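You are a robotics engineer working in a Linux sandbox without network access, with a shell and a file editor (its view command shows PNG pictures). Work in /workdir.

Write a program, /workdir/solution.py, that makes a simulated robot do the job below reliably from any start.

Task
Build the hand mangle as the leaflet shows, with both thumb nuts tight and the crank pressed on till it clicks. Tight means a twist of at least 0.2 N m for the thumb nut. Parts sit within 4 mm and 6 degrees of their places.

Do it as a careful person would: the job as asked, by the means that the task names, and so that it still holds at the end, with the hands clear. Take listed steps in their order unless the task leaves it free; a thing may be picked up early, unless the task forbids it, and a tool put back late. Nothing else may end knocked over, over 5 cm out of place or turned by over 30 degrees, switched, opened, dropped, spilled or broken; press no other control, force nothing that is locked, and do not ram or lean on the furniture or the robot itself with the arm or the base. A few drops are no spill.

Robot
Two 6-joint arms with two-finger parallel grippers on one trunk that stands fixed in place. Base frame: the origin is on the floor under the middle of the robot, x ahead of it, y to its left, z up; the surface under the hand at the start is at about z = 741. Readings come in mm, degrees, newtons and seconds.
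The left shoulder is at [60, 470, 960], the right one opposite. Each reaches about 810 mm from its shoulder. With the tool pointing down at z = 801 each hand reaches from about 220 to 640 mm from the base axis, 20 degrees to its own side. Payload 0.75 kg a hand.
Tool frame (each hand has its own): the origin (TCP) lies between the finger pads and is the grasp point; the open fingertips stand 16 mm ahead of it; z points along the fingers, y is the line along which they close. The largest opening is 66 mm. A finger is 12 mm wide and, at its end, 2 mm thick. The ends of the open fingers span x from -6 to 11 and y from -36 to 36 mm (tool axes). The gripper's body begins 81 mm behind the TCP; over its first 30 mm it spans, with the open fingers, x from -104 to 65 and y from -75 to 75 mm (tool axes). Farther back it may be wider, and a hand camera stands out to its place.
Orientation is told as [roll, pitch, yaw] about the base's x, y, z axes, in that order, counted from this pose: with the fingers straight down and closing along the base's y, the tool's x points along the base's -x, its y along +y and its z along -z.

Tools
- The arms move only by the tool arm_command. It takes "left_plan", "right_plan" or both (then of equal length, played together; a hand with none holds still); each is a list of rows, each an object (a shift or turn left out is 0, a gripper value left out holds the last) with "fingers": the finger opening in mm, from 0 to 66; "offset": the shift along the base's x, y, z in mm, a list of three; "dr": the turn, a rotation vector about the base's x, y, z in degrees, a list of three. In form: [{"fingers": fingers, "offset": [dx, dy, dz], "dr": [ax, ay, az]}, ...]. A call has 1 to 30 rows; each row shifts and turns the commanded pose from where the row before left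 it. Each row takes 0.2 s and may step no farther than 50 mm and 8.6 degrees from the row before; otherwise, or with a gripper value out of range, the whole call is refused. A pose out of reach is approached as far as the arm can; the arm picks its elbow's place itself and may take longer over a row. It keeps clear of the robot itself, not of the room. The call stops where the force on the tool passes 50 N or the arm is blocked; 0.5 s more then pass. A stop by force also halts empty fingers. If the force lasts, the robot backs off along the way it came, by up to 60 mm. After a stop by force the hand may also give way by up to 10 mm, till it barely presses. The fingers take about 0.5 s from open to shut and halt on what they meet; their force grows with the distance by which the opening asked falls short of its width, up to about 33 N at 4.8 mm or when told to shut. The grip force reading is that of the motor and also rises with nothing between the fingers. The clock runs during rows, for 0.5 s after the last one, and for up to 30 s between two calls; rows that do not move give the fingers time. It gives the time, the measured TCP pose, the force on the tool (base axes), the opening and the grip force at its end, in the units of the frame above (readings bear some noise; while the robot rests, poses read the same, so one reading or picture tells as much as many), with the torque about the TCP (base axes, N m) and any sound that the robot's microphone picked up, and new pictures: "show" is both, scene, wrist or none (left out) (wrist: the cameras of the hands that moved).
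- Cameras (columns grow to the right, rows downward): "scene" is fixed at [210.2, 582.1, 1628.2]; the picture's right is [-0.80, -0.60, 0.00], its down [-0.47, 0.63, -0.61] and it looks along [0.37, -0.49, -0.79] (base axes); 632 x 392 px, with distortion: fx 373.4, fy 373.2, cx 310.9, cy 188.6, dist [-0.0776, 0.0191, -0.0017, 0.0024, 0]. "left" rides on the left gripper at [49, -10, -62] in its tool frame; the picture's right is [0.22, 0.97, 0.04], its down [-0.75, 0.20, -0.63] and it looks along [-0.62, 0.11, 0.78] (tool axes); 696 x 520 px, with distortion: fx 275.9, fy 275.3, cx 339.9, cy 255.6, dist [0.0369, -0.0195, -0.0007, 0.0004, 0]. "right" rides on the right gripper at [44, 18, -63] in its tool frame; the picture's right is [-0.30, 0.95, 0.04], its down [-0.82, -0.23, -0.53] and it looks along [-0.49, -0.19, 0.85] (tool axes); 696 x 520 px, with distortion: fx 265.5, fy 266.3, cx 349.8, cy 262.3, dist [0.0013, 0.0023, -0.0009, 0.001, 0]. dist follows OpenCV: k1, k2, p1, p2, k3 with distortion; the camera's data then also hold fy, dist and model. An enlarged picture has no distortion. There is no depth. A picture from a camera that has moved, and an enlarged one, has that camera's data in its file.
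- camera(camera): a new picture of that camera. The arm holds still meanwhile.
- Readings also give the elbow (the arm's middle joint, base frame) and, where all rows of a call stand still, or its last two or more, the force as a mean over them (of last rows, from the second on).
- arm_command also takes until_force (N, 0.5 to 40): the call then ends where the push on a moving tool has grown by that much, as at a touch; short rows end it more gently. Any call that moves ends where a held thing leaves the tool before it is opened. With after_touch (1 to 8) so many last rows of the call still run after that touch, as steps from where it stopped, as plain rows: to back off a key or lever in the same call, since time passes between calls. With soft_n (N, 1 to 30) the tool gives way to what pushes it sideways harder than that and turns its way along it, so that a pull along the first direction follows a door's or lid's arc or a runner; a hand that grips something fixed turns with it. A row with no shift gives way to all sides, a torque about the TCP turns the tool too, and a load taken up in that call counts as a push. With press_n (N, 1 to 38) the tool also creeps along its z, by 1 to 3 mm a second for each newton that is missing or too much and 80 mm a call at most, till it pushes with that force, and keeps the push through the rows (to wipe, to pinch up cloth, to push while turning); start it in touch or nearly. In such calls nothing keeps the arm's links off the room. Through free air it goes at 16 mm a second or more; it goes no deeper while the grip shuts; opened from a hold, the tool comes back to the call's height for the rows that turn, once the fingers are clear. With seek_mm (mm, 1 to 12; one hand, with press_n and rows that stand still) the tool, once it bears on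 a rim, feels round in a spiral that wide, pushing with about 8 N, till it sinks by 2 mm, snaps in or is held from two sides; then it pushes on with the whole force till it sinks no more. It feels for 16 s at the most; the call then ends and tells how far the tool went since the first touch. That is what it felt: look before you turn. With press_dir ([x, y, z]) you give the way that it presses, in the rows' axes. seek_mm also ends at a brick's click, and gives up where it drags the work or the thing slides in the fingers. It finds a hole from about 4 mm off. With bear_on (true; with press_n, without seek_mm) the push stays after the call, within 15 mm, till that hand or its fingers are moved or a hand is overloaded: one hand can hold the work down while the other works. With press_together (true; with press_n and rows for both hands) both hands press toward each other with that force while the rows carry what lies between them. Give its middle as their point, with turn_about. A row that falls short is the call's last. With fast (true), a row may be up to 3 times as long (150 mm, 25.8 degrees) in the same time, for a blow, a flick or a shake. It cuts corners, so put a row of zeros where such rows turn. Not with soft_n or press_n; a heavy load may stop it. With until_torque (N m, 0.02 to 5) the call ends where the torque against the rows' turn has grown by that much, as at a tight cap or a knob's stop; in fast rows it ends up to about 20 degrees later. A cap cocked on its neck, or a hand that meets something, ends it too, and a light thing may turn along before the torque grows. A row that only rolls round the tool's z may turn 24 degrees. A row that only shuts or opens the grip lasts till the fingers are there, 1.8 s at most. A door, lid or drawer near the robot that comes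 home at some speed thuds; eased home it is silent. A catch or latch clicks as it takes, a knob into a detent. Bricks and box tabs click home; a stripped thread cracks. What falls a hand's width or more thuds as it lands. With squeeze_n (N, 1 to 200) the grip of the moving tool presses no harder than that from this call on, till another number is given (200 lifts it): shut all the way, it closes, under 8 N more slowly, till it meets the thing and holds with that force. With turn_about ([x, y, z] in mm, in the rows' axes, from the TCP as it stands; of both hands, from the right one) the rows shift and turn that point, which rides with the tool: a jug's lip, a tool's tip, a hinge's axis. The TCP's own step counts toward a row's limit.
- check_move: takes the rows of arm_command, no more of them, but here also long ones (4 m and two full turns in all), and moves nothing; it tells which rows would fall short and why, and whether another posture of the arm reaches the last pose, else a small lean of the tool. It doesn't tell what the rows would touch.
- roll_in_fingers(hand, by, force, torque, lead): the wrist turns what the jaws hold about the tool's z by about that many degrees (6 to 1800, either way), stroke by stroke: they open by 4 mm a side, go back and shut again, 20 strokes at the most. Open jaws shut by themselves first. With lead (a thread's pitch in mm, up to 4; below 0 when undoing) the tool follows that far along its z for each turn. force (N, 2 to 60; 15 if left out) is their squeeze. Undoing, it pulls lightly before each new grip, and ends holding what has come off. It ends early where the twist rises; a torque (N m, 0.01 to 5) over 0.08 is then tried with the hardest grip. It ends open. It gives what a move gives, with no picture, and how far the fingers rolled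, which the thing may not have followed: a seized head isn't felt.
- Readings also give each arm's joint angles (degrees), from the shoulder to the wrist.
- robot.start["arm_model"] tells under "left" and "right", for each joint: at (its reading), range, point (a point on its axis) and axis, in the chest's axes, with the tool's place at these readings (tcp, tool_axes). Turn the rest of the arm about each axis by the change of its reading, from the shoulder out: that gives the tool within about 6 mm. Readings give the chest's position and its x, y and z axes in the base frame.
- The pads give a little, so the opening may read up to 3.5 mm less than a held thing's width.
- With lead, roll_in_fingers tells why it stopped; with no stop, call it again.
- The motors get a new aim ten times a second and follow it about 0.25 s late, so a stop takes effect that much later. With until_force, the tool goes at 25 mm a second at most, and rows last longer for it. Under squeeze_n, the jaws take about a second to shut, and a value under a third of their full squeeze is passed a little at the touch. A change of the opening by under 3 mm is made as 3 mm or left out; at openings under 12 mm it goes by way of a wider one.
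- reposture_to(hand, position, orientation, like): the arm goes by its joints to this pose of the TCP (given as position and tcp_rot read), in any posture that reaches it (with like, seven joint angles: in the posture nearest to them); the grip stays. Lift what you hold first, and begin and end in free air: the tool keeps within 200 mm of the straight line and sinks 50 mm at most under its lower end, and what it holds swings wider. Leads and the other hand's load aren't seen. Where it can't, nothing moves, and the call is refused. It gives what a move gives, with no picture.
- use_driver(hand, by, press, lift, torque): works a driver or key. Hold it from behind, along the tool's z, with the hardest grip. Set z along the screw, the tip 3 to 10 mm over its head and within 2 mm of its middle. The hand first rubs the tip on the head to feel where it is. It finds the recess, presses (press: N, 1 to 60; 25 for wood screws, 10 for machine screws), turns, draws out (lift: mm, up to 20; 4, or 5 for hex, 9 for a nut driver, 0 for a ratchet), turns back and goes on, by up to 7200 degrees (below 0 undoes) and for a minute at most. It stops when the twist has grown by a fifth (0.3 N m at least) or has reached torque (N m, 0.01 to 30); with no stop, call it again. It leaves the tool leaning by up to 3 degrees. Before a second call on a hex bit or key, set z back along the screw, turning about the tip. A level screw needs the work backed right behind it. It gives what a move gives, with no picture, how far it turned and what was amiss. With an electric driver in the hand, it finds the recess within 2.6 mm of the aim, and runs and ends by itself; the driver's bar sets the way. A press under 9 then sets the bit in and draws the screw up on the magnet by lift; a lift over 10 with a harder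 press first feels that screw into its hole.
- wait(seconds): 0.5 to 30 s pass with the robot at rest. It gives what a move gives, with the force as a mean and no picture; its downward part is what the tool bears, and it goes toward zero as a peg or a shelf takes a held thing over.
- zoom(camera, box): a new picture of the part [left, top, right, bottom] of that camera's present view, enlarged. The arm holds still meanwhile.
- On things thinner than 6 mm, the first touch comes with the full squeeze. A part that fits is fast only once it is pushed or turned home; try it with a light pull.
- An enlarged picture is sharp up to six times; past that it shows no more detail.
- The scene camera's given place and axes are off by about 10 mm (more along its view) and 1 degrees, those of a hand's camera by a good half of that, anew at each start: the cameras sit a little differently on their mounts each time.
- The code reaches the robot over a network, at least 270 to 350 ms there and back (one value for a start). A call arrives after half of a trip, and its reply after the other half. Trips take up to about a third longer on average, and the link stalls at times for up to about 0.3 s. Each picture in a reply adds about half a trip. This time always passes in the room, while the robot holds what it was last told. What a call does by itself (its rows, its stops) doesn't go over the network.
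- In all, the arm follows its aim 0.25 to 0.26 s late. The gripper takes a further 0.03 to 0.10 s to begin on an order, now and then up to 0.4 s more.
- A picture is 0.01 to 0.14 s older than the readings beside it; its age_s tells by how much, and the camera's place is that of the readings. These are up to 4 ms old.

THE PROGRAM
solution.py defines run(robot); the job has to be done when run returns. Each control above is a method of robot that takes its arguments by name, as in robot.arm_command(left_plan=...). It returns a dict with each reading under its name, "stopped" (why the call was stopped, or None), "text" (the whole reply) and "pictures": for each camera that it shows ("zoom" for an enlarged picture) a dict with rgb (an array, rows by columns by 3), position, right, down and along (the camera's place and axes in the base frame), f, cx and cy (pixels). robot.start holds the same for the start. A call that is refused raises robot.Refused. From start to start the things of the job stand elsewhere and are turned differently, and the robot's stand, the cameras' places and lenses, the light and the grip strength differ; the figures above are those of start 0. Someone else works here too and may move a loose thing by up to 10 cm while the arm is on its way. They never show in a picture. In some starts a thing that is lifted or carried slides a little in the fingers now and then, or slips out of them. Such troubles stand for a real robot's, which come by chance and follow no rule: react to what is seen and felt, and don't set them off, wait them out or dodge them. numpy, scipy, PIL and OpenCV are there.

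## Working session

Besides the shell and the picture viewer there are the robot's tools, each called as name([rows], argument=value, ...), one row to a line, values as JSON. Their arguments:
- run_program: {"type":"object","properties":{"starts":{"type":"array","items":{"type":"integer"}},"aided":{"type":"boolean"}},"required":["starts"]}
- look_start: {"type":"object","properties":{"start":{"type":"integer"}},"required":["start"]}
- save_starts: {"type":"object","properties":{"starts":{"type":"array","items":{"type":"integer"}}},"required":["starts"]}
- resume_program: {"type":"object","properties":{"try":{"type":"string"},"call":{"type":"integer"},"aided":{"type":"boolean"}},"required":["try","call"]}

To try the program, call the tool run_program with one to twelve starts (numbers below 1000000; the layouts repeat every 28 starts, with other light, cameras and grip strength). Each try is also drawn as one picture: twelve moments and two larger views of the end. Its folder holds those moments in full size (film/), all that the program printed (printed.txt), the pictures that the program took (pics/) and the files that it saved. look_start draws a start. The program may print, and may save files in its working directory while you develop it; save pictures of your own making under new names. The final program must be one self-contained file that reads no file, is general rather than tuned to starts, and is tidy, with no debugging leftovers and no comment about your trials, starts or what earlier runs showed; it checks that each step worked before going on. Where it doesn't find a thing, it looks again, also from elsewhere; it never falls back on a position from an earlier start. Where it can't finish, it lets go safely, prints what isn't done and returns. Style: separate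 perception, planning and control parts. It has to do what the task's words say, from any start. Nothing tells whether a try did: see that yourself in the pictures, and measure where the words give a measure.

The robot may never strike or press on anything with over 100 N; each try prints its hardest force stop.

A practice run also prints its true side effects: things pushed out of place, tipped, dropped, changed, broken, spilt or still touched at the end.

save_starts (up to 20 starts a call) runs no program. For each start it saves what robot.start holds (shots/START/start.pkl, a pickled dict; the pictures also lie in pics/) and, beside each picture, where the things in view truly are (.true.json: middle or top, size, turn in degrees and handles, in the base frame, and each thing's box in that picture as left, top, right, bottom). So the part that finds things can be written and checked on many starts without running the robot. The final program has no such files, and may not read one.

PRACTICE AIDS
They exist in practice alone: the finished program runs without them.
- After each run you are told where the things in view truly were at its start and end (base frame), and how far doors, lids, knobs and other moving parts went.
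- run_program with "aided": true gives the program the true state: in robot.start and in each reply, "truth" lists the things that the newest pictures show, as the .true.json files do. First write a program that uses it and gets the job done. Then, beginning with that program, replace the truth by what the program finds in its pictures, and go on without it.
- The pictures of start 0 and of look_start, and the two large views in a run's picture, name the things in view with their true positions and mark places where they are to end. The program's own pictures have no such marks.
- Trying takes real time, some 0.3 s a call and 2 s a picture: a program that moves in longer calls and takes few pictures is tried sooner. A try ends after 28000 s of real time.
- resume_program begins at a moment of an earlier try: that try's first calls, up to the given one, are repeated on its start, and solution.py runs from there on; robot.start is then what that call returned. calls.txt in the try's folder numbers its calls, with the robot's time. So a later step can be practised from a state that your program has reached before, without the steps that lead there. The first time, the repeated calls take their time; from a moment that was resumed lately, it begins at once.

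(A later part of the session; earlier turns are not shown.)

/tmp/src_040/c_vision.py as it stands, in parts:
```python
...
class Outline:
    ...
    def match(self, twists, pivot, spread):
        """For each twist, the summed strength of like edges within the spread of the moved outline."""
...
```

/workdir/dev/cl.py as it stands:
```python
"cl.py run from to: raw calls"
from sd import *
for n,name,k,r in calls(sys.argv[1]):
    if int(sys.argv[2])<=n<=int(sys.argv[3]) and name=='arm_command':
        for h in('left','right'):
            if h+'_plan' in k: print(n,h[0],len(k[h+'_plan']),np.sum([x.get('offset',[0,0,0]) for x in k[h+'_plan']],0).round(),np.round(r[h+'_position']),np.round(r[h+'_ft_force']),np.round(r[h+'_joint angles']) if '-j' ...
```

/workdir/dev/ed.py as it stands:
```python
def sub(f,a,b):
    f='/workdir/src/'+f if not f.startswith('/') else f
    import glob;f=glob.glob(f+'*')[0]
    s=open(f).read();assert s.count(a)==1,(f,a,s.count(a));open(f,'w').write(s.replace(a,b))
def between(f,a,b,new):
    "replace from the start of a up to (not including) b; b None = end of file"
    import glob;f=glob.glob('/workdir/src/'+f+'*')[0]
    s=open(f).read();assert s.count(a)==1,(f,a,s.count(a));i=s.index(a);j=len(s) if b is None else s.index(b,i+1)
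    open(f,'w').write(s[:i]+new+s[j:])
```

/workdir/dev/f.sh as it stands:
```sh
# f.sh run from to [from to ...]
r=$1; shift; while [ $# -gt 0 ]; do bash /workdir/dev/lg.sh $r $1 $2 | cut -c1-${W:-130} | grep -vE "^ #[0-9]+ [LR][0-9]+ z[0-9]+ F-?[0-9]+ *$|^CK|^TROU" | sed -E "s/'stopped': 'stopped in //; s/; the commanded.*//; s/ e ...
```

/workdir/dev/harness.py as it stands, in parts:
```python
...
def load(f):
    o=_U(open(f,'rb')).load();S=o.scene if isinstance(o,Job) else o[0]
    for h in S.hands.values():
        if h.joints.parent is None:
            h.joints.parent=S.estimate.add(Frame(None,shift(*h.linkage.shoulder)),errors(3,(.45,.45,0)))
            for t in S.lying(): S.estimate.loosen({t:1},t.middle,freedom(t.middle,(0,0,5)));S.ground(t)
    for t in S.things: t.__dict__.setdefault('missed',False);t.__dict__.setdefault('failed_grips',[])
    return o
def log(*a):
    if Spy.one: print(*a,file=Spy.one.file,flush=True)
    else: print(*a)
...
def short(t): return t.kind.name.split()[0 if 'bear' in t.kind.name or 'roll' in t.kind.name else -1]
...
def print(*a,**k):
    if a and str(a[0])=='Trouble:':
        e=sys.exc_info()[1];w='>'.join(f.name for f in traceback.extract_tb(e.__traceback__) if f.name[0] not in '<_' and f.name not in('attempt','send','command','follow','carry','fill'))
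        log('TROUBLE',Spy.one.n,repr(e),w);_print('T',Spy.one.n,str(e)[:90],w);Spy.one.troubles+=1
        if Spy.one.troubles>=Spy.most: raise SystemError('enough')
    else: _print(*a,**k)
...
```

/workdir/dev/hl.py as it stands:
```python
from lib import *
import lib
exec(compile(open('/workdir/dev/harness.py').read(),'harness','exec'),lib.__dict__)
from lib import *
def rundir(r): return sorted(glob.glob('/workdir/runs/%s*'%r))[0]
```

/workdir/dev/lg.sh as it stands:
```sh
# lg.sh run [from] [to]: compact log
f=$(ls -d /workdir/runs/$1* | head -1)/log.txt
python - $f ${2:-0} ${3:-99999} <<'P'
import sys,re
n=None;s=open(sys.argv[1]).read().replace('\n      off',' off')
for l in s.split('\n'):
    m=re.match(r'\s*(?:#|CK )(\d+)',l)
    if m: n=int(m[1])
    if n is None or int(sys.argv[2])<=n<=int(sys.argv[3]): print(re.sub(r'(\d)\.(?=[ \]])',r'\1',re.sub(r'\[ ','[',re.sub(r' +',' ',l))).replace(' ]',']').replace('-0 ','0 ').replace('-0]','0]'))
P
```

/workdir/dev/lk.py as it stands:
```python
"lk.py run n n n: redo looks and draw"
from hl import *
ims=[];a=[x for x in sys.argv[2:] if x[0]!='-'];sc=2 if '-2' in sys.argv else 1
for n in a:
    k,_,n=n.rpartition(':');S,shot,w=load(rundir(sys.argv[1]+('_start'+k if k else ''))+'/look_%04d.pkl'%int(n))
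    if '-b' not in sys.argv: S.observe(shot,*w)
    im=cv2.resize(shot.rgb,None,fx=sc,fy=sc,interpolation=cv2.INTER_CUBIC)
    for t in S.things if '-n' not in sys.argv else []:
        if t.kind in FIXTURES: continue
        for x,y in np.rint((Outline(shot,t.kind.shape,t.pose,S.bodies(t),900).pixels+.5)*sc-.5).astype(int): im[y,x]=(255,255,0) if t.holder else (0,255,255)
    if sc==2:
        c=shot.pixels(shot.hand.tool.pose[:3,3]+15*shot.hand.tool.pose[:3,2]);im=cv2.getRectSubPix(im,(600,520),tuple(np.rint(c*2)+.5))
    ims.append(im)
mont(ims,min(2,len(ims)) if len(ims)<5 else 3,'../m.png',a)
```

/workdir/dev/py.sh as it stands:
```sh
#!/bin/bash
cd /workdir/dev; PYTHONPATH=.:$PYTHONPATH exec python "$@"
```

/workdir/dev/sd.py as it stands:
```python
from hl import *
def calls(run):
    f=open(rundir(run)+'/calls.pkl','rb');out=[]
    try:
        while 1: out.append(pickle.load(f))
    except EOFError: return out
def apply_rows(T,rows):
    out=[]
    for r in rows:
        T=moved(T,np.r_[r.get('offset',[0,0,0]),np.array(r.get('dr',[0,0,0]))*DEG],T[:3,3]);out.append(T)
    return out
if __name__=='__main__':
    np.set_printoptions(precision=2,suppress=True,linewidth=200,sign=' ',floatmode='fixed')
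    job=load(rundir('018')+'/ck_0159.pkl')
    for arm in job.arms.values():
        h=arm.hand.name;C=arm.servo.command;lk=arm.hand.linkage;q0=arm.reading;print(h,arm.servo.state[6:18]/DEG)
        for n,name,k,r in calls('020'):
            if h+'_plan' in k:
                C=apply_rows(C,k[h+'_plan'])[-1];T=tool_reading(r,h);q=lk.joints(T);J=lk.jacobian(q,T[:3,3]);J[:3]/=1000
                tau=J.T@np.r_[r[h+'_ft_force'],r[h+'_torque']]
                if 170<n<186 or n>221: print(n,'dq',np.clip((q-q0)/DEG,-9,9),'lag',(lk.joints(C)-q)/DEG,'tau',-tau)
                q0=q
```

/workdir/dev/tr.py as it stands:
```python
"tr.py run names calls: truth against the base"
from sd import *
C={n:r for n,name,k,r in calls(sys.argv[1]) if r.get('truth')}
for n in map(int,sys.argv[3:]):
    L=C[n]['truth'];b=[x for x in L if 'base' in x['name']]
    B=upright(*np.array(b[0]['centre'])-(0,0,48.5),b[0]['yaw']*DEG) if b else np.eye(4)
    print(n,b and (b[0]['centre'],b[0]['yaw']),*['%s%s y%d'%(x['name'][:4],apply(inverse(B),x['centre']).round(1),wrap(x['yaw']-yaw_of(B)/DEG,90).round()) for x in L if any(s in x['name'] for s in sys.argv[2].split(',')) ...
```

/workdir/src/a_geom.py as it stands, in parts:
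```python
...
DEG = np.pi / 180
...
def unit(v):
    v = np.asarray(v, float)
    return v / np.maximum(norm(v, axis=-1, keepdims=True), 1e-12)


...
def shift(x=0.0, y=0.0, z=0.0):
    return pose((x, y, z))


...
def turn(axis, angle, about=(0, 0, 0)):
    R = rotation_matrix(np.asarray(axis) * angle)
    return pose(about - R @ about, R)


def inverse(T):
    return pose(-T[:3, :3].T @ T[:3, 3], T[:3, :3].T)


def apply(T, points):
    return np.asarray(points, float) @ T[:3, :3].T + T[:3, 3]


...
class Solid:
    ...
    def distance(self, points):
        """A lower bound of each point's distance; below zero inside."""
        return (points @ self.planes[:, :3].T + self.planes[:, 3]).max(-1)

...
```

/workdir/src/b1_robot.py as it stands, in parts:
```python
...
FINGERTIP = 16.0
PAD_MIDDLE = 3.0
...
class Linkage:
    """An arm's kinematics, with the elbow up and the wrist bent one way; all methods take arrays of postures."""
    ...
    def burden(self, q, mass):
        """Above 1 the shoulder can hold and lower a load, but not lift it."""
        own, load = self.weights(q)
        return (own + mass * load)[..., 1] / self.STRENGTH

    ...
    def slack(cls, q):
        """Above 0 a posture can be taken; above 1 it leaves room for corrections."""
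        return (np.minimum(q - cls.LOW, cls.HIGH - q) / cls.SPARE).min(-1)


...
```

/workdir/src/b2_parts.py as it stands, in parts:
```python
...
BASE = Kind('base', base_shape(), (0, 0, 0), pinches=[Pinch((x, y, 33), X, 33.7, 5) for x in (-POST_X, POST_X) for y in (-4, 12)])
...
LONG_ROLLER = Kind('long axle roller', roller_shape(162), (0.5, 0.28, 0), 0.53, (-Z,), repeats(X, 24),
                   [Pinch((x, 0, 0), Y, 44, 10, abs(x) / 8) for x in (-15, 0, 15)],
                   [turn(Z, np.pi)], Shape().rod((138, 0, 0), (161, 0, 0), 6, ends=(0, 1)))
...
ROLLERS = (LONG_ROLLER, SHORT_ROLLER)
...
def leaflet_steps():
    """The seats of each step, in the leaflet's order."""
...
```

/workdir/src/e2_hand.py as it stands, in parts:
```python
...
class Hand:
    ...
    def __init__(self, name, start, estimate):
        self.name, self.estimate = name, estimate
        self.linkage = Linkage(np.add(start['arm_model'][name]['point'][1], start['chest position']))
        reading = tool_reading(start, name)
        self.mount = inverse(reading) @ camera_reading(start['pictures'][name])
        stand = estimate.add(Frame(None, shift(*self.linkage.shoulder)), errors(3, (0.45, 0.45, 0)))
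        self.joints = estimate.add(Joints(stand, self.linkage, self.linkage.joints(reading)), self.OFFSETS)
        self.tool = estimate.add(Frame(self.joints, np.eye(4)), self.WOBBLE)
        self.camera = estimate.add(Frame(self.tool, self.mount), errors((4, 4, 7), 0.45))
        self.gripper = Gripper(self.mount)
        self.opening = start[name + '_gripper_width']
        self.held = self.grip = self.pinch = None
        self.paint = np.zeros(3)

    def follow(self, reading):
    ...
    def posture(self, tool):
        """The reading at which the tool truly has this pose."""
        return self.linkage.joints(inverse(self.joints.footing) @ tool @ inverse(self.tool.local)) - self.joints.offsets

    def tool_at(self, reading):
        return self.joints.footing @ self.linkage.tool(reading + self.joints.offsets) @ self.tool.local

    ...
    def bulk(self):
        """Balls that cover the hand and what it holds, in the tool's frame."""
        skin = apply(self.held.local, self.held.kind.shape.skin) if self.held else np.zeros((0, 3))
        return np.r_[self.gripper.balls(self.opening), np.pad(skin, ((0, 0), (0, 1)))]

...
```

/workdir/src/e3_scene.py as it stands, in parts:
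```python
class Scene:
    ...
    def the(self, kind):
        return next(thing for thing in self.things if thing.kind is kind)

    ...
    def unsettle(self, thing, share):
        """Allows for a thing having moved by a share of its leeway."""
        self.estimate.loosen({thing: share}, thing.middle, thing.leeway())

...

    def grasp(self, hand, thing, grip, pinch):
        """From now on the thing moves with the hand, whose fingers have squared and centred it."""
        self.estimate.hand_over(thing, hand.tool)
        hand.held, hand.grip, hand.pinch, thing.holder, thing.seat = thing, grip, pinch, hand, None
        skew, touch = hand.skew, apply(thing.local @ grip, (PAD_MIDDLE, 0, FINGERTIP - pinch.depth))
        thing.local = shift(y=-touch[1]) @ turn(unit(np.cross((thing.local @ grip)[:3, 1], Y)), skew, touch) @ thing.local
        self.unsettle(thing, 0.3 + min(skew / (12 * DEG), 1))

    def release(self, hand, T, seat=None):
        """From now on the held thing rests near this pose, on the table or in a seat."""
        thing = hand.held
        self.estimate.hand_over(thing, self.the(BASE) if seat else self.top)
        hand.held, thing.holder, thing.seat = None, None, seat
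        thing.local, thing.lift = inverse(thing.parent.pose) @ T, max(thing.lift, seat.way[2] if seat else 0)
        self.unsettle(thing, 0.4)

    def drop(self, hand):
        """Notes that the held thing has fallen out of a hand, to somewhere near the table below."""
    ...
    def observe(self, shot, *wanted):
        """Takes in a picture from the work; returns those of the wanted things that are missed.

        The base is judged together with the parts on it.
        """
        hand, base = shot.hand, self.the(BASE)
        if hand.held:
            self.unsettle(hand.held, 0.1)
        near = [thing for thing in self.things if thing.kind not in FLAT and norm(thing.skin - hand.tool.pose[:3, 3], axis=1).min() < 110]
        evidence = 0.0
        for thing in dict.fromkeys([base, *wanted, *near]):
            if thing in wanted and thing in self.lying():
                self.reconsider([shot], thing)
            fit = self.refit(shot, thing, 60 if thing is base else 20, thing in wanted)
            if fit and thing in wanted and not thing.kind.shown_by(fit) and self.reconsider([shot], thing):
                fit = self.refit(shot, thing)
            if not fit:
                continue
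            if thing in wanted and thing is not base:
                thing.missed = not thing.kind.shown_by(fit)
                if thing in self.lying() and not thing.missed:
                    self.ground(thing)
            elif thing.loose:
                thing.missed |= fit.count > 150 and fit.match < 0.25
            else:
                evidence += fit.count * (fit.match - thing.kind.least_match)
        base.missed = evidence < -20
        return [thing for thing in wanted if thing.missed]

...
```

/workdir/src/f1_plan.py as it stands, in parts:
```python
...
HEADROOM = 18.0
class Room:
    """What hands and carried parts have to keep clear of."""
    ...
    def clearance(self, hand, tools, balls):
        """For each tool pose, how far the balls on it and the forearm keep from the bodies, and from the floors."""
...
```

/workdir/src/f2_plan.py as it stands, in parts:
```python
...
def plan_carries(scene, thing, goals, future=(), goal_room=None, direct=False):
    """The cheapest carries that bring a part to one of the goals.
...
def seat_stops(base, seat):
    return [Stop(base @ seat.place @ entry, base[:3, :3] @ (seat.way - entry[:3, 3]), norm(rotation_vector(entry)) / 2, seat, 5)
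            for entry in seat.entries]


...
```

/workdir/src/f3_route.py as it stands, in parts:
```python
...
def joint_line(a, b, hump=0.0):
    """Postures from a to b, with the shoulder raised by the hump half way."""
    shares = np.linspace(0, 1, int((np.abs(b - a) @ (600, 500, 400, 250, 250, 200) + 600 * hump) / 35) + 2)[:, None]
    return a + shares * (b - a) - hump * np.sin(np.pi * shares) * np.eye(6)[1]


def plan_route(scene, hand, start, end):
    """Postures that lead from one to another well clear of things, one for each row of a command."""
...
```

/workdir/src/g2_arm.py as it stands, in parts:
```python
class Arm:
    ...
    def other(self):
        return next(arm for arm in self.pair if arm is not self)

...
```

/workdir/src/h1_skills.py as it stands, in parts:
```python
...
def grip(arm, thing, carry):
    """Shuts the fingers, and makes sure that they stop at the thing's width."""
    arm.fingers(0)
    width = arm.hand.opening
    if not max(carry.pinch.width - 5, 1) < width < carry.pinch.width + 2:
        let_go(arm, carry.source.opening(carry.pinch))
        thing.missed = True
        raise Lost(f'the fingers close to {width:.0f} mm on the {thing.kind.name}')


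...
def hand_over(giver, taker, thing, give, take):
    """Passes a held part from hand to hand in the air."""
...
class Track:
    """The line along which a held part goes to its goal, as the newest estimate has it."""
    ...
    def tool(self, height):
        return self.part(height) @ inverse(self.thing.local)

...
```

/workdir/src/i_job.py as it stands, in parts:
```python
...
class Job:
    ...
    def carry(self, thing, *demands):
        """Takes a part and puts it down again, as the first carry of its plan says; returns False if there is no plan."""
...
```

View /workdir/m.png

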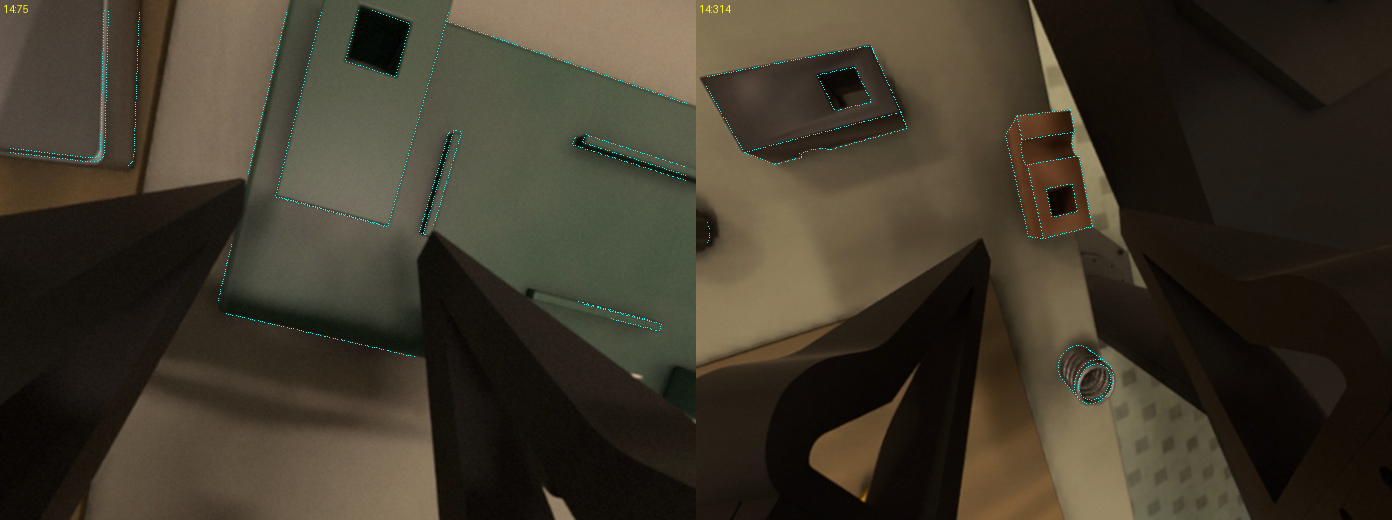

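```bash
cd /workdir/dev; python tr.py 052_start14 zzz 82 130 188 209 | cut -c1-60; W=190 bash f.sh 052_start15 344 372 ; python cl.py 052_start15 361 372 -j | cut -c1-150
```

```text
82 ([566.0, 18.0, 798.0], -107.0)
130 ([537.0, 24.0, 798.0], -107.0)
188 ([504.0, 42.0, 798.0], -105.0)
209 ([461.0, 54.0, 798.0], -106.0)
SURVEY gone [('long', array([394.3, 380.8, 773.4]))] new [('long', array([394.1, 381.8, 774.3]), 0)] missing []
PICK long left pinch (0, 0, 0) skew [0 0] lean 7/16 from [407.6 385.6 774.3] to [414.2 -39 825] seat t696
 #353 L1 z1103 F-4 w58.0 
 #355 long 93/290 d1.5,0.1 | short 71/374
 #356 L4 z813 F3 off -0.1,-0.0,-1.0
 #357 long 89/295 | short 83/234
 #358 L5 z785 F3 off -0.6,-0.3,0.5
 #359 L1 z784 F4 w43.5 
 #360 L5 z820 F-12 off 0.6,0.2,2.8
 #361 long* 91/266 | short 91/103
PUT long left pinch (0, 0, 0) skew [0 0] lean 6/16 from [408.1 386.2 811.8] to [414.2 -39 825] seat t712
 #363 base 69>68/369 d0.9,0.1 | long* 86/267
 #364 L12 z1008 F-2 {row 6 (left hand): the force on the tool passed its limit at 50 N (the readings are from after the stop)
 #365 L21 z957 F-9 {row 4 (left hand): the force on the tool passed its limit at 50 N (the readings are from after the stop)
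 #366 base 62/265 | long* 82/267
 #367 L15 z926 F-7 {row 3 (left hand): the force on the tool passed its limit at 50 N (the readings are from after the stop)
 #368 L19 z887 F-5 {row 4 (left hand): the force on the tool passed its limit at 50 N (the readings are from after the stop)
 #369 base 68/100 | long* 38>88/271 d2.1,9.4 | post 87/203

362 l 26 [   8. -397.  168.] [415. -12. 986.] [-9. 15. -9.] [ 58.  45.   0.  36. -12.  85. -19.] 
364 l 12 [   4.  -28. -127.] [ 398.  -13. 1008.] [ 0. -2. -2.] [ 59.  45.   0.  32. -12.  91. -18.] 
365 l 21 [ -42.  486. -219.] [388.  -1. 957.] [-7. 12. -9.] [ 59.  44.   0.  42. -12.  87. -17.] 
367 l 15 [-120.  500.  137.] [377.  16. 926.] [-7. 10. -7.] [ 59.  44.   0.  49. -12.  87. -16.] 
368 l 19 [ -19.  457. -149.] [358.  48. 887.] [-5.  8. -5.] [ 59.  42.   0.  59. -12.  86. -16.] 
370 l 16 [-88. 453. 210.] [ 274.  492. 1105.] [ 7.  2. -2.] [ -6. -26.   0. 106.   1. 100.  -7.] 
371 r 12 [ 14.   9. -33.] [ 295. -495. 1070.] [ 1. -0.  3.] [ -0. -21.   0. 110.  -7.  95. -91.] 
```

```bash
cd /workdir/dev; cat ../src/f3_route.py; cat > /tmp/x.py <<'EOF'
from sd import *
for n,name,k,r in calls('052_start15'):
    if n in (364,365,367,368) and name=='arm_command':
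        print(n,[np.round(x['offset']).astype(int).tolist() for x in k['left_plan'][:7]])
        if n==364: print({a:b for a,b in r.items() if not a.startswith(('right','chest','truth','text'))})
EOF
./py.sh /tmp/x.py; python lk.py 052 15:363 15:366 >/dev/null
```

```text
# =============================================================================
# Planning: routes through free air
# =============================================================================

def stride(linkage, postures):
    """The length of each step between postures, in mm, with turns counted at the rate that the arm allows."""
    tools = linkage.tool(np.asarray(postures))
    cosine = ((tools[1:, :3, :3] * tools[:-1, :3, :3]).sum((1, 2)) - 1) / 2
    return np.maximum(norm(np.diff(tools[:, :3, 3], axis=0), axis=1), np.arccos(np.clip(cosine, -1, 1)) * 50 / (8.6 * DEG))


def joint_line(a, b, hump=0.0):
    """Postures from a to b, with the shoulder raised by the hump half way."""
    shares = np.linspace(0, 1, int((np.abs(b - a) @ (600, 500, 400, 250, 250, 200) + 600 * hump) / 35) + 2)[:, None]
    return a + shares * (b - a) - hump * np.sin(np.pi * shares) * np.eye(6)[1]


def plan_route(scene, hand, start, end):
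    """Postures that lead from one to another well clear of things, one for each row of a command."""
    unseen = [] if scene.things else [Solid(corners((200, -800, 0), (1000, 800, scene.level + 220)))]
    room, balls = Room(scene, hand.held, extra=scene.other(hand).solids + unseen), hand.bulk()
    mass = hand.held.kind.mass if hand.held else 0

    def gaps(postures):
        return np.minimum(*room.clearance(hand, hand.tool_at(postures), balls))

    least = min(5.0, gaps(np.array([start, end])).min() - 1.5)
    stiffest = min(0.2, Linkage.slack(np.array([start, end])).min() - 0.05)

    def cost(postures):
        if Linkage.slack(postures).min() < stiffest:
            return np.inf
        risk = 1 + 40 * shortfall(gaps(postures), Room.FAR, least)
        overload = np.maximum(hand.linkage.burden(postures[1:], mass) - 0.92, 0) if mass > 0.3 else 0
        hoisting = np.sum(overload * np.maximum(-np.diff(postures[:, 1]), 0))
        return (stride(hand.linkage, postures) + 1e-6) @ np.maximum(risk[1:], risk[:-1]) + 1e5 * hoisting

    def exits(q):
        tool = hand.tool_at(q)
        inward = unit((hand.linkage.shoulder - tool[:3, 3]) * (1, 1, 0))
        ways = [q[None]] + [joint_line(q, q - angle * DEG * np.eye(6)[1]) for angle in (10, 20, 35)]
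        for way, length in itertools.product((Z, -tool[:3, 2], unit(Z + inward), inward), (50, 120, 200)):
            ways.append(hand.posture(np.array([shift(*way * step) @ tool for step in np.linspace(0, length, length // 20 + 1)])))
        return [(price, way) for price, way in zip(map(cost, ways), ways) if np.isfinite(price)]

    options = []
    for (out_cost, out), (in_cost, into), hump in itertools.product(exits(start), exits(end), np.array([0, 12, 25, 40]) * DEG):
        between = joint_line(out[-1], into[-1], hump)
        options.append((out_cost + in_cost + stride(hand.linkage, between).sum(), out_cost + in_cost, out, between, into))
    best, route = np.inf, None
    for bound, ends, out, between, into in sorted(options, key=lambda option: option[0]):
        if bound > best - 100:
            break
        total = ends + cost(between)
        if total < best:
            best, route = total, np.r_[out, between, into[::-1]]
    if route is None:
        raise Trouble(f'the {hand.name} arm finds no free route')
    pace = np.clip(2 * gaps(route), 16, 45)
    times = stride(hand.linkage, route) / np.minimum(pace[1:], pace[:-1])
    ticks = np.r_[0, np.cumsum(np.maximum(times, np.abs(np.diff(route[:, 2])) / (0.14 * (route[1:, 2] - 10 * DEG))))]
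    rows = np.linspace(0, ticks[-1], int(ticks[-1]) + 2)[1:]
    return np.transpose([np.interp(rows, ticks, angles) for angles in route.T])


def plan_vantage(scene, shot, tool, points):
    """A pose near this one from which the camera sees the points past the held part, as this picture shows that."""
    hand = shot.hand
    steps = np.array([(far * np.cos(angle), far * np.sin(angle), up)
                      for far, angle, up in itertools.product((25, 45, 70), np.arange(12) * np.pi / 6, (0, 30))])
    tools = np.array([shift(*step) @ tool for step in steps])
    then = hand.tool_at(shot.reading)
    held = hand.held.kind.shape.placed(then @ hand.held.local)
    seen = [shot.shows(apply(then @ inverse(T), points), held).mean() for T in tools]
    gaps = np.minimum(*Room(scene, hand.held).clearance(hand, tools, hand.bulk()))
    costs = norm(steps, axis=1) / 300 - seen + shortfall(gaps, 15, 7) + shortfall(Linkage.slack(hand.posture(tools)), 1.5, 0.8)
    return tools[costs.argmin()] if np.isfinite(costs.min()) else tool


def plan_views(scene, hand, thing, distance, count):
    """Poses from which a hand's camera sees a thing from some distance, from sides as different as can be."""
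    if not count:
        return []
    tools = np.array([leaning(0, 0, 0, *angles) for angles in itertools.product(range(0, 360, 30), (10, 35, 60), range(0, 360, 45))])
    rays = (tools @ hand.camera.local)[:, :3, :3] @ unit((0, -0.3, 1))
    eyes = thing.middle - distance * rays
    tools[:, :3, 3] = eyes - (tools @ hand.camera.local)[:, :3, 3]
    good = (Linkage.slack(hand.posture(tools)) > 0.6) & (lean_of(rays) < 55 * DEG)
    if good.any():
        good[good] = np.minimum(*Room(scene, hand.held).clearance(hand, tools[good], hand.bulk())) > 20
    screens, points = scene.bodies(thing), apply(thing.pose, thing.kind.shape.core)
    merits = np.array([1 - np.any([solid.hides(points, eye, -1) for solid in screens], 0).mean() for eye in eyes[good]])
    views, taken = [], [unit(thing.middle - hand.camera.pose[:3, 3])]
    for _ in range(min(count, good.sum())):
        best = (merits - (rays[good] @ np.transpose(taken)).max(1)).argmax()
        views.append(tools[good][best])
        taken.append(rays[good][best])
    return views
364 [[-7, 5, 37], [-6, 3, 15], [-6, 3, 17], [-5, 3, 39], [1, -10, 1], [3, -8, -32], [3, -8, -32]]
{'stopped': 'stopped in row 6 (left hand): the force on the tool passed its limit at 50 N (the readings are from after the stop); the commanded pose is now the measured one', 'time_s': 723.3, 'left_position': [398.4, -12.8, 1007.6], 'left_tcp_rot': [15.5, -7.9, -76.5], 'left_ft_force': [0.2, -1.6, -1.9], 'left_torque': [0.01, -0.03, 0.02], 'left_gripper_width': 43.5, 'left_grasp_force': 31.2, 'left_joint angles': [59.2, 45.2, 0.0, 31.5, -12.5, 91.1, -17.9], 'left_elbow': [191.0, 251.0, 1128.9], "left joints allow a turn about the tool's z of": [150.0, -190.0], 'stops so far': '1, the hardest at 50 N', 'stopped in row 6 (left hand)': 'the force on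 the tool passed its limit at 50 N (the readings are from after the stop); the commanded pose is now the measured one', 'pictures': {}}
365 [[-7, 8, 17], [-4, 6, -1], [-5, 7, -1], [-7, 10, -1], [-6, 15, -1], [18, 34, 17], [16, 37, 15]]
367 [[-10, 11, 33], [-10, 18, 18], [-17, 25, 25], [-8, 30, 23], [19, 39, 8], [15, 41, 8], [10, 42, 7]]
368 [[-11, 13, 15], [-14, 20, 21], [-18, 27, 27], [3, 27, 27], [15, 30, 25], [11, 33, 23], [8, 35, 18]]
```

View /workdir/m.png

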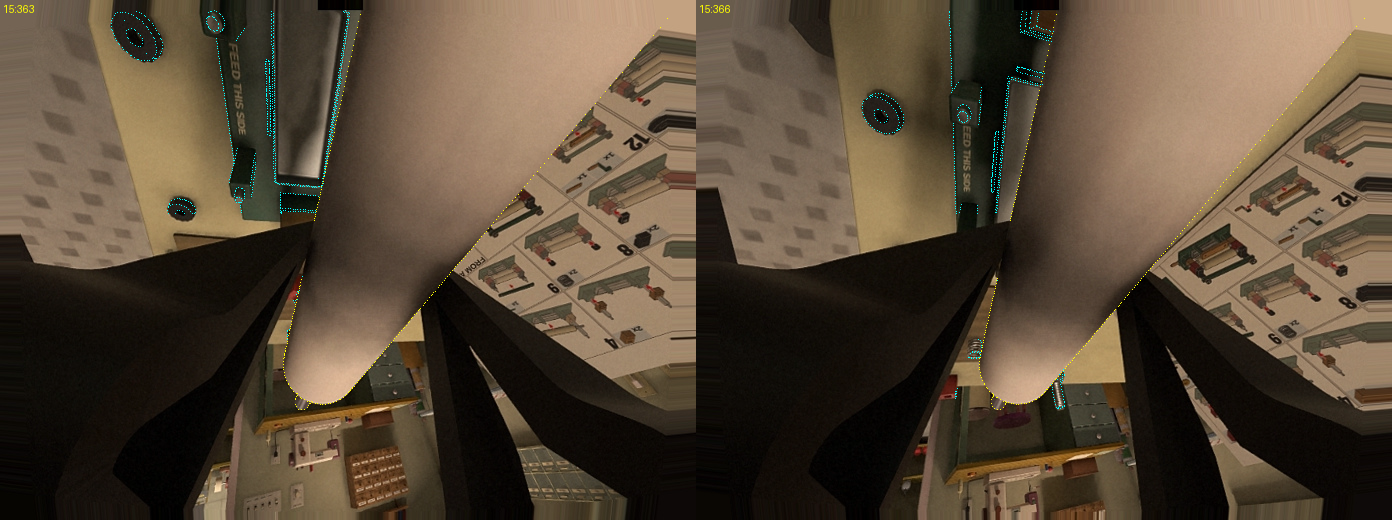

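```bash
cd /workdir/dev; cat > /tmp/x.py <<'EOF'
from hl import *
S,shot,w=load('/workdir/runs/052_start15/look_0363.pkl');h=shot.hand;t=h.held
S.observe(shot,*w)
seat=leaflet_steps()[3][0];c=plan_carries(S,t,seat_stops(S.the(BASE).pose,seat))[0];tr=Track(S,t,c)
end=h.posture(tr.tool(tr.length+HEADROOM));start=shot.reading
room,balls=Room(S,t,extra=S.other(h).solids),h.bulk()
def show(r):
    g=np.minimum(*room.clearance(h,h.tool_at(r),balls));B=inverse(S.the(BASE).pose)
    for q,a in zip(r,g): print(q/DEG,apply(B,h.tool_at(q)[:3,3]),'gap %.0f b %.2f s %.1f'%(a,h.linkage.burden(q,.53),Linkage.slack(q)))
    print()
show(np.r_[[start],plan_route(S,h,start,end)]);show(joint_line(start,end))
S1,shot1,w=load('/workdir/runs/052_start15/look_0361.pkl');show(plan_route(S,h,shot1.reading,end)[::3])
EOF
./py.sh /tmp/x.py
```

```text
  #0 base 67/370 d1.0,0.1 | long* 86/269 
[-57.6  44.9  36.4  12.3  84.9  19.2] [-18.1  13.  239.1] gap 8 b 1.00 s 1.4
[-58.   44.2  34.8  12.3  87.3  19.3] [-21.4   8.5 254.5] gap 16 b 1.00 s 1.3
[-58.4  43.7  32.7  12.4  90.   19.5] [-25.    3.7 270.5] gap 25 b 0.99 s 1.1
[-58.8  43.1  30.1  12.5  92.8  19.7] [-28.7  -1.1 289.3] gap 25 b 0.98 s 0.8
[-59.   38.7  30.4  12.5  91.3  18.2] [-31.2  -4.4 334.4] gap 25 b 0.95 s 0.9
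[-59.5  38.8  30.9  12.5  88.4  15.3] [-21.5  -7.5 334. ] gap 25 b 0.96 s 0.9
[-59.7  42.9  31.2  12.5  87.4  14.2] [-10.7  -7.2 290.4] gap 25 b 0.99 s 0.9
[-59.8  47.   31.3  12.5  86.6  13.5] [ -4.2  -7.3 247.6] gap 25 b 1.02 s 0.9
[-59.9  50.8  31.4  12.5  85.9  12.8] [ -1.1  -7.8 206.7] gap 20 b 1.03 s 0.9
[-60.   54.4  31.5  12.5  85.4  12.2] [ -0.9  -8.7 167.1] gap 20 b 1.05 s 1.0
[-59.5  57.4  32.3  12.5  82.3  12. ] [  2.3  -2.1 132.4] gap 18 b 1.06 s 1.0
[-59.   59.7  32.1  12.5  80.2  12. ] [  5.2   3.9 110. ] gap 12 b 1.07 s 1.0

[-57.6  44.9  36.4  12.3  84.9  19.2] [-18.1  13.  239.1] gap 8 b 1.00 s 1.4
[-57.8  47.   35.8  12.3  84.3  18.1] [-13.1  12.2 221.2] gap 1 b 1.02 s 1.3
[-58.   49.2  35.2  12.3  83.6  17.1] [ -8.6  11.2 203.1] gap 3 b 1.03 s 1.3
[-58.2  51.3  34.6  12.4  82.9  16.1] [ -4.7  10.  184.8] gap 1 b 1.04 s 1.2
[-58.4  53.4  33.9  12.4  82.2  15.1] [ -1.4   8.7 166.3] gap 5 b 1.05 s 1.2
[-58.6  55.5  33.3  12.4  81.5  14.1] [  1.4   7.2 147.7] gap 7 b 1.06 s 1.1
[-58.8  57.6  32.7  12.5  80.9  13.1] [  3.6   5.6 128.9] gap 9 b 1.06 s 1.1
[-59.   59.7  32.1  12.5  80.2  12. ] [  5.2   3.9 110. ] gap 12 b 1.07 s 1.0

[-11.3  11.3 119.   -4.7  58.2 155.9] [-421.2  106.4  102.4] gap 25 b 0.55 s 1.7
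[-10.6 -15.2 129.3  -4.1  74.2 155.5] [-471.6   28.   195.5] gap 24 b 0.33 s 1.8
[-15.6 -25.  119.7  -2.3  79.1 140.4] [-446.    39.7  286.3] gap 25 b 0.30 s 3.7
[-23.  -29.5 104.8   0.2  80.1 118.8] [-407.1   45.3  399.2] gap 25 b 0.29 s 5.0
[-31.9 -26.4  87.3   3.2  81.3  93.2] [-362.8   37.3  500.1] gap 25 b 0.31 s 5.7
[-42.1  -8.2  67.1   6.5  82.8  63.9] [-254.9   47.   520.8] gap 25 b 0.51 s 4.2
[-48.7  12.   53.9   8.7  83.7  44.7] [-143.9   49.8  449. ] gap 25 b 0.73 s 3.0
[-53.7  29.9  44.2  10.4  84.4  30.5] [-63.4  35.6 344. ] gap 25 b 0.90 s 2.1
[-57.1  43.3  37.4  11.5  84.8  20.7] [-22.   15.1 249.5] gap 9 b 1.00 s 1.5
[-58.5  49.2  34.5  12.   85.   16.4] [ -9.7   3.9 205.1] gap 8 b 1.03 s 1.2
[-59.5  57.4  32.3  12.5  82.3  12. ] [  2.3  -2.  132.1] gap 18 b 1.06 s 1.0
```

```bash
cd /workdir/dev; cat > /tmp/x2.py <<'EOF'
from hl import *
import re,glob
for d in sorted(glob.glob('/workdir/runs/05[012]_start*')):
    L=open(d+'/log.txt').read().split('\n');out=[]
    for i,l in enumerate(L):
        if re.match('PUT (long|short).*seat',l):
            ns=[int(m.group(1)) for x in L[i-2:i+4] for m in [re.match(r'  #(\d+) .*\*',x)] if m][:2]
            for n in ns:
                S,shot,w=load(d+'/look_%04d.pkl'%n);h=shot.hand;t=h.held
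                seat=leaflet_steps()[3 if t.kind is LONG_ROLLER else 5][0];c=plan_carries(S,t,seat_stops(S.the(BASE).pose,seat),direct=True)
                if not c: continue
                tr=Track(S,t,c[0]);end=h.posture(tr.tool(tr.length+HEADROOM));t0=time.process_time()
                r=np.r_[[shot.reading],plan_route(S,h,shot.reading,end)];dt=time.process_time()-t0
                r=np.concatenate([np.linspace(a,b,4) for a,b in zip(r,r[1:])])
                g=np.minimum(*Room(S,t,extra=S.other(h).solids).clearance(h,h.tool_at(r),h.bulk()))
                b=h.linkage.burden(r[1:],.53);ho=(np.maximum(-np.diff(r[:,1]),0)*(b>.95)).sum()/DEG
                out.append('g%.0f h%.1f %.1fs'%(g[len(g)//3:].min(),ho,dt))
    print(d[-11:],' | '.join(out))
EOF
./py.sh /tmp/x2.py; cat > /tmp/e1.py <<'EOF'
from ed import *
sub('f3',"""    mass = hand.held.kind.mass if hand.held else 0
""","""    heavy = bool(hand.held) and hand.held.kind in ROLLERS
""")
sub('f3',"""        overload = np.maximum(hand.linkage.burden(postures[1:], mass) - 0.92, 0) if mass > 0.3 else 0
""","""        overload = np.interp(hand.linkage.burden(postures[1:], hand.held.kind.mass), (0.92, 0.94, 0.96), (0, 0.02, 0.5)) if heavy else 0
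""")
sub('f3',"""        for way, length in itertools.product((Z, -tool[:3, 2], unit(Z + inward), inward), (50, 120, 200)):
""","""        slants = [unit(steepness * Z - X) for steepness in (0, 1, 4) if heavy]
        for way, length in itertools.product((Z, -tool[:3, 2], unit(Z + inward), inward, *slants), (20, 50, 120, 200)[not heavy:]):
""")
EOF
./py.sh /tmp/e1.py; echo; ./py.sh /tmp/x2.py
```

```text
/050_start8 
051_start10 g12 h0.0 0.5s | g12 h0.0 0.3s | g12 h0.0 0.5s | g12 h0.0 0.3s
051_start11 
051_start12 g10 h0.0 0.6s | g10 h0.0 0.3s | g10 h0.0 0.9s | g11 h0.0 0.4s
/051_start9 g12 h0.0 0.5s | g10 h0.0 0.4s | g10 h0.0 0.7s | g10 h0.0 0.4s
052_start14 
052_start15 g12 h0.1 0.7s | g4 h0.0 1.3s | g12 h5.4 0.2s | g4 h0.0 0.8s | g4 h0.0 0.3s | g12 h0.1 0.6s | g12 h0.1 0.4s
052_start16 
052_start17 g10 h0.0 0.8s | g10 h0.0 0.3s | g6 h0.0 1.0s | g8 h0.0 0.4s

/050_start8 
051_start10 g12 h0.0 1.6s | g12 h0.0 0.6s | g13 h0.0 4.1s | g13 h0.0 0.7s
051_start11 
051_start12 g10 h0.0 2.7s | g12 h0.0 0.6s | g12 h0.0 4.2s | g12 h0.0 0.7s
/051_start9 g12 h0.0 4.2s | g12 h0.0 0.6s | g12 h0.0 3.9s | g12 h0.0 0.7s
052_start14 
052_start15 g6 h0.0 4.7s | g7 h0.0 4.7s | g11 h0.0 0.7s | g4 h0.0 5.5s | g4 h0.0 0.7s | g12 h0.1 2.2s | g12 h1.0 0.6s
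052_start16 
052_start17 g10 h0.0 3.2s | g10 h0.0 0.6s | g6 h0.0 4.1s | g8 h0.0 0.6s
```

```bash
cd /workdir/dev; grep -nE "^PUT (long|short)" -A3 ../runs/052_start15/log.txt | grep -E "#[0-9]+ .*\*|PUT" | cut -c1-90; cat > /tmp/x.py <<'EOF'
from hl import *
for n in (300,):
  S,shot,w=load('/workdir/runs/052_start15/look_%04d.pkl'%n);h=shot.hand;t=h.held
  seat=leaflet_steps()[3][0];c=plan_carries(S,t,seat_stops(S.the(BASE).pose,seat))[0];tr=Track(S,t,c)
  end=h.posture(tr.tool(tr.length+HEADROOM));start=shot.reading
  room,balls=Room(S,t,extra=S.other(h).solids),h.bulk()
  r=plan_route(S,h,start,end)[-9:]
  g=np.minimum(*room.clearance(h,h.tool_at(r),balls));B=inverse(S.the(BASE).pose)
  for q,a in zip(r,g):
    P=apply(h.tool_at(q),balls[:,:3]);d=[(s.distance(P)-balls[:,3],short(o)) for o in S.things if o is not t for s in o.solids];m=min(d,key=lambda x:x[0].min())
    print(q/DEG,apply(B,h.tool_at(q)[:3,3]),'gap %.0f b %.2f s %.1f'%(a,h.linkage.burden(q,.53),Linkage.slack(q)),m[1],apply(B,P[m[0].argmin()]))
EOF
./py.sh /tmp/x.py
```

```text
454:PUT long left pinch (0, 0, 0) skew [0. 0.] lean 6/16 from [419.9 388.2 813.5] to [413.
504:PUT long left pinch (0, 0, 0) skew [0. 0.] lean 6/16 from [408.1 386.2 811.8] to [414.
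506-  #363 base 69>68/369 d0.9,0.1 | long* 86/267 e(3,-1,1)
531:PUT long left pinch (0, 0, 0) skew [0. 0.] lean 1/15 from [ 275.1  492.  1097.4] to [3
533-  #391 long* 70/306 e(7,-1,0)
555:PUT long left pinch (0, 0, 0) skew [0. 0.] lean 14/61 from [382.4 479.6 805.5] to [414
558-  #407 base 60>58/223 d1.9,0.2 | long* 86/365 e(1,-1,0)
767:PUT short left pinch (0, 0, 0) skew [0. 0.] lean 14/21 from [422.5 312.2 813.8] to [41
769-  #562 base 72>74/299 | short* 82/232 e(3,-0,1)Traceback (most recent call last):
  File "/tmp/x.py", line 3, in <module>
    S,shot,w=load('/workdir/runs/052_start15/look_%04d.pkl'%n);h=shot.hand;t=h.held
             ~~~~^^^^^^^^^^^^^^^^^^^^^^^^^^^^^^^^^^^^^^^^^^^^^
  File "harness", line 18, in load
    o=Outline(pic,sh,T,screens,900)
     ^^^^^^^^^^^^
FileNotFoundError: [Errno 2] No such file or directory: '/workdir/runs/052_start15/look_0300.pkl'
```

```bash
cd /workdir/dev; sed -i 's/for n in (300,)/for n in (361,405)/; s/\[-9:\]/[-7:]/' /tmp/x.py; ./py.sh /tmp/x.py
```

```text
[-57.9  46.4  34.2  11.6  86.1  19.2] [-14.1   8.2 235. ] gap 10 b 1.01 s 1.2 post [-115.9   20.2  213.7]
[-58.3  48.3  33.2  11.8  86.2  17.9] [-10.3   5.2 220. ] gap 7 b 1.02 s 1.1 post [-112.5   22.1  206.4]
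[-58.7  50.3  32.2  12.   86.3  16.5] [ -7.    2.1 205. ] gap 9 b 1.03 s 1.0 post [-109.6   17.4  192.6]
[-59.2  52.6  31.1  12.2  86.4  15. ] [ -3.7  -1.6 187.4] gap 14 b 1.04 s 0.9 post [-106.7   11.7  176.5]
[-59.9  56.   29.4  12.5  86.5  12.7] [  0.1  -7.4 161.1] gap 22 b 1.05 s 0.8 post [-88.   13.9 165. ]
[-59.4  57.5  31.8  12.5  82.7  12.2] [  2.5  -1.6 132.4] gap 17 b 1.06 s 1.0 post [ 98.9   8.8 124.8]
[-59.   59.1  32.9  12.5  80.   12. ] [  4.2   3.6 110.3] gap 12 b 1.07 s 1.1 post [100.6  14.1 102.7]Traceback (most recent call last):
  File "/tmp/x.py", line 3, in <module>
    S,shot,w=load('/workdir/runs/052_start15/look_%04d.pkl'%n);h=shot.hand;t=h.held
             ~~~~^^^^^^^^^^^^^^^^^^^^^^^^^^^^^^^^^^^^^^^^^^^^^
  File "harness", line 18, in load
    o=Outline(pic,sh,T,screens,900)
     ^^^^^^^^^^^^
FileNotFoundError: [Errno 2] No such file or directory: '/workdir/runs/052_start15/look_0405.pkl'
```

```bash
cd /workdir/dev; cat > /tmp/e1.py <<'EOF'
from ed import *
between('e3','    def grasp(self','    def release(self','''    def grasp(self, hand, thing, grip, pinch):
        """From now on the thing moves with the hand."""
        self.estimate.hand_over(thing, hand.tool)
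        hand.held, hand.grip, hand.pinch, hand.wedged, thing.holder, thing.seat = thing, grip, pinch, True, hand, None
        self.unsettle(thing, 0.3)
        self.square(hand)

    def square(self, hand):
        """Once the fingers have closed to its width, they have squared and centred the held thing."""
        thing = hand.held
        if hand.wedged and hand.opening < hand.pinch.width + 2:
            skew, touch = hand.skew, apply(thing.local @ hand.grip, (PAD_MIDDLE, 0, FINGERTIP - hand.pinch.depth))
            thing.local = shift(y=-touch[1]) @ turn(unit(np.cross((thing.local @ hand.grip)[:3, 1], Y)), skew, touch) @ thing.local
            self.unsettle(thing, min(skew / (8 * DEG), 1.3))
            hand.wedged = False

''')
sub('e3',"""            self.unsettle(hand.held, 0.1)
""","""            self.square(hand)
            self.unsettle(hand.held, 0.8 if hand.wedged else 0.1)
""")
sub('e2',"""        self.held = self.grip = self.pinch = None
""","""        self.held = self.grip = self.pinch = None
        self.wedged = False
""")
sub('h1','''    """Shuts the fingers, and makes sure that they stop at the thing's width."""''','''    """Shuts the fingers, and makes sure that they stop at the thing's width; tilted fingers may stop earlier."""''')
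sub('h1',"< width < carry.pinch.width + 2:","< width < carry.pinch.width + 2 + 20 * abs(carry.source.skew[1]):")
EOF
./py.sh /tmp/e1.py; sed -i "s/^    for h in S.hands.values():$/    for h in S.hands.values():\n        h.__dict__.setdefault('wedged',False)/" harness.py; grep -c wedged harness.py; W=150 bash f.sh 052_start16 108 118 | paste - -; grep -E "^PUT|^PICK|^SLID" ../runs/052_start16/log.txt | tail -7 | cut -c1-150; for r in 047 048 049 050 051 052; do for d in ../runs/${r}_start*; do grep -A14 "^SLIDE" $d/log.txt >/dev/null && echo -n "$(basename $d): $(grep -B4 '^SLID ' $d/log.txt | grep -oE 'base [0-9>/]+( d[0-9.,]+)?' | head -1); "; done; done
```

```text
1
 #108 L5 z790 F3 off 0.7,0.3,1.0	 #109 L1 z790 F1 w34.0 
 #110 R1 z816 F1 w48.2 	 #112 base 74/540 d1.0,0.2
 #113 R4 z815 F2 off -0.2,-0.5,-2.4	 #114 base 77>78/551 | nut 70/65
 #115 R4 z787 F2 off 0.1,-0.1,-0.5	 #116 R1 z787 F5 w34.0 
 #117 L26 z788 F0 {row 23 (left hand): the held thing left the tool	 #117 R26 z786 F0 {row 23 (left hand): the held thing left the tool
 #118 L1 z789 F-1 w13.9 	
PICK shelf right pinch (0, 0, 8) skew [0. 0.] lean 40/37 from [418.2 118.3 747. ] to [ 384.  -602.   744.5] table t207
PUT shelf right pinch (0, 0, 8) skew [0. 0.] lean 41/38 from [416.8 119.2 777.5] to [ 384.  -602.   744.4] table t225
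SLIDE [ 547.6  -91.  -109.2] [ 387.6  -21.1 -109.1]
SLIDE [ 437.9  -48.8 -110.3] [ 407.9  -28.8 -106.3]
SLID [ 411.2  -32.3 -106.8]
PICK pan left pinch (74.3, 0, 15) skew [0. 0.] lean 1/0 from [597.  114.1 748. ] to [416.4 -33.9 755.9] seat t422
PUT pan left pinch (74.3, 0, 15) skew [0. 0.] lean 0/1 from [596.6 115.2 781.7] to [416.4 -33.9 755.9] seat t434
051_start10: base 78>79/577 d1.0,0.1; 051_start11: base 80/609 d1.3,0.2; 051_start12: base 71>72/575; 051_start9: base 79/601; 052_start14: base 79>78/611; 052_start15: base 72/478; 052_start16: base 78/540 d0.8,0.0; 052_start17: base 75>77/552 d1.7,0.2; 
```

```bash
cd /workdir/dev; python cl.py 052_start14 84 85 -j; python cl.py 052_start14 134 143 -j | grep -E "^(134|141|143)"; python cl.py 052_start14 192 204 -j | grep -E "^(192|199|20)"; python cl.py 052_start16 109 117 -j | grep -E "^(109|116|117)"; python lk.py 052 14:132 14:206 >/dev/null
```

```text
84 r 1 [0 0 0] [524. -90. 791.] [-17. -15.   4.] [  44.   59.    0.   47.  -17.   68. -114.] 
85 l 18 [-109.   40.    6.] [534. 161. 792.] [-8.  6.  2.] [  37.   40.    0.   89.  -28.   26. -143.] 
85 r 18 [-111.   42.    8.] [489. -82. 793.] [-3. -3. -5.] [  48.   52.    0.   60.  -20.   62. -107.] 
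134 l 1 [0 0 0] [577. 135. 789.] [-5.  2.  4.] [  37.   49.    0.   70.  -20.   35. -152.] 
141 r 1 [0 0 0] [497. -85. 794.] [ 0.  2. 10.] [  45.   57.    0.   48.  -10.   72. -116.] 
143 l 9 [-5. 16. -2.] [506. 196. 788.] [-0.  2. -0.] [  34.   34.    0.  100.  -24.   19. -152.] 
143 r 9 [-38.  35. -11.] [464. -66. 793.] [2. 4. 3.] [  49.   56.    0.   50.  -13.   74. -104.] 
192 l 1 [0 0 0] [527. 160. 788.] [-4.  1.  3.] [  37.   42.    0.   82.  -17.   38. -152.] 
199 r 1 [0 0 0] [467. -68. 792.] [4. 6. 6.] [  48.   54.    0.   55.  -10.   68. -114.] 
200 l 9 [-51.  20.   7.] [484. 171. 789.] [ 18. -16.  -6.] [  39.   35.    0.   96.  -21.   30. -144.] 
200 r 9 [-49.  25.  15.] [442. -61. 793.] [ 22.  16. -10.] [  51.   50.    0.   62.  -12.   64. -111.] 
201 l 6 [-7. 10. -1.] [471. 176. 789.] [ 18. -17.  -7.] [  39.   33.    0.   99.  -18.   28. -151.] 
201 r 6 [-25.  12.  -0.] [422. -55. 792.] [15.  6. -6.] [  53.   50.    0.   64.  -12.   65. -104.] 
202 l 3 [ 5.  3. -9.] [471. 177. 788.] [-1. -7.  1.] [  38.   33.    0.  100.  -15.   27. -156.] 
202 r 3 [ -3.   8. -11.] [418. -53. 792.] [ -4. -20.   3.] [  54.   51.    0.   62.  -12.   68. -103.] 
203 l 7 [ -5. -18.   1.] [471. 176. 788.] [-6.  6.  7.] [  38.   33.    0.  100.  -14.   27. -157.] 
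203 r 7 [ 30. -28.  11.] [418. -53. 792.] [10. 13. -5.] [  54.   51.    0.   62.  -12.   68. -102.] 
204 l 1 [0 0 0] [471. 176. 787.] [-5.  3.  3.] [  38.   34.    0.  100.  -15.   27. -156.] 
109 l 1 [0 0 0] [569.   9. 790.] [-4.  2.  1.] [  47.   61.    0.   50.  -27.   36. -136.] 
116 r 1 [0 0 0] [ 501. -206.  787.] [-4. -3.  5.] [  37.   41.    0.   83.  -22.   51. -112.] 
117 l 26 [-163.   68.    4.] [432.  69. 788.] [-2.  2.  0.] [ 54.  38.   0.  98. -61.  21. -93.] 
117 r 26 [-159.   71.    5.] [ 388. -159.  786.] [ 2.  2. -0.] [ 52.  34.   0.  99. -26.  48. -91.] 
```

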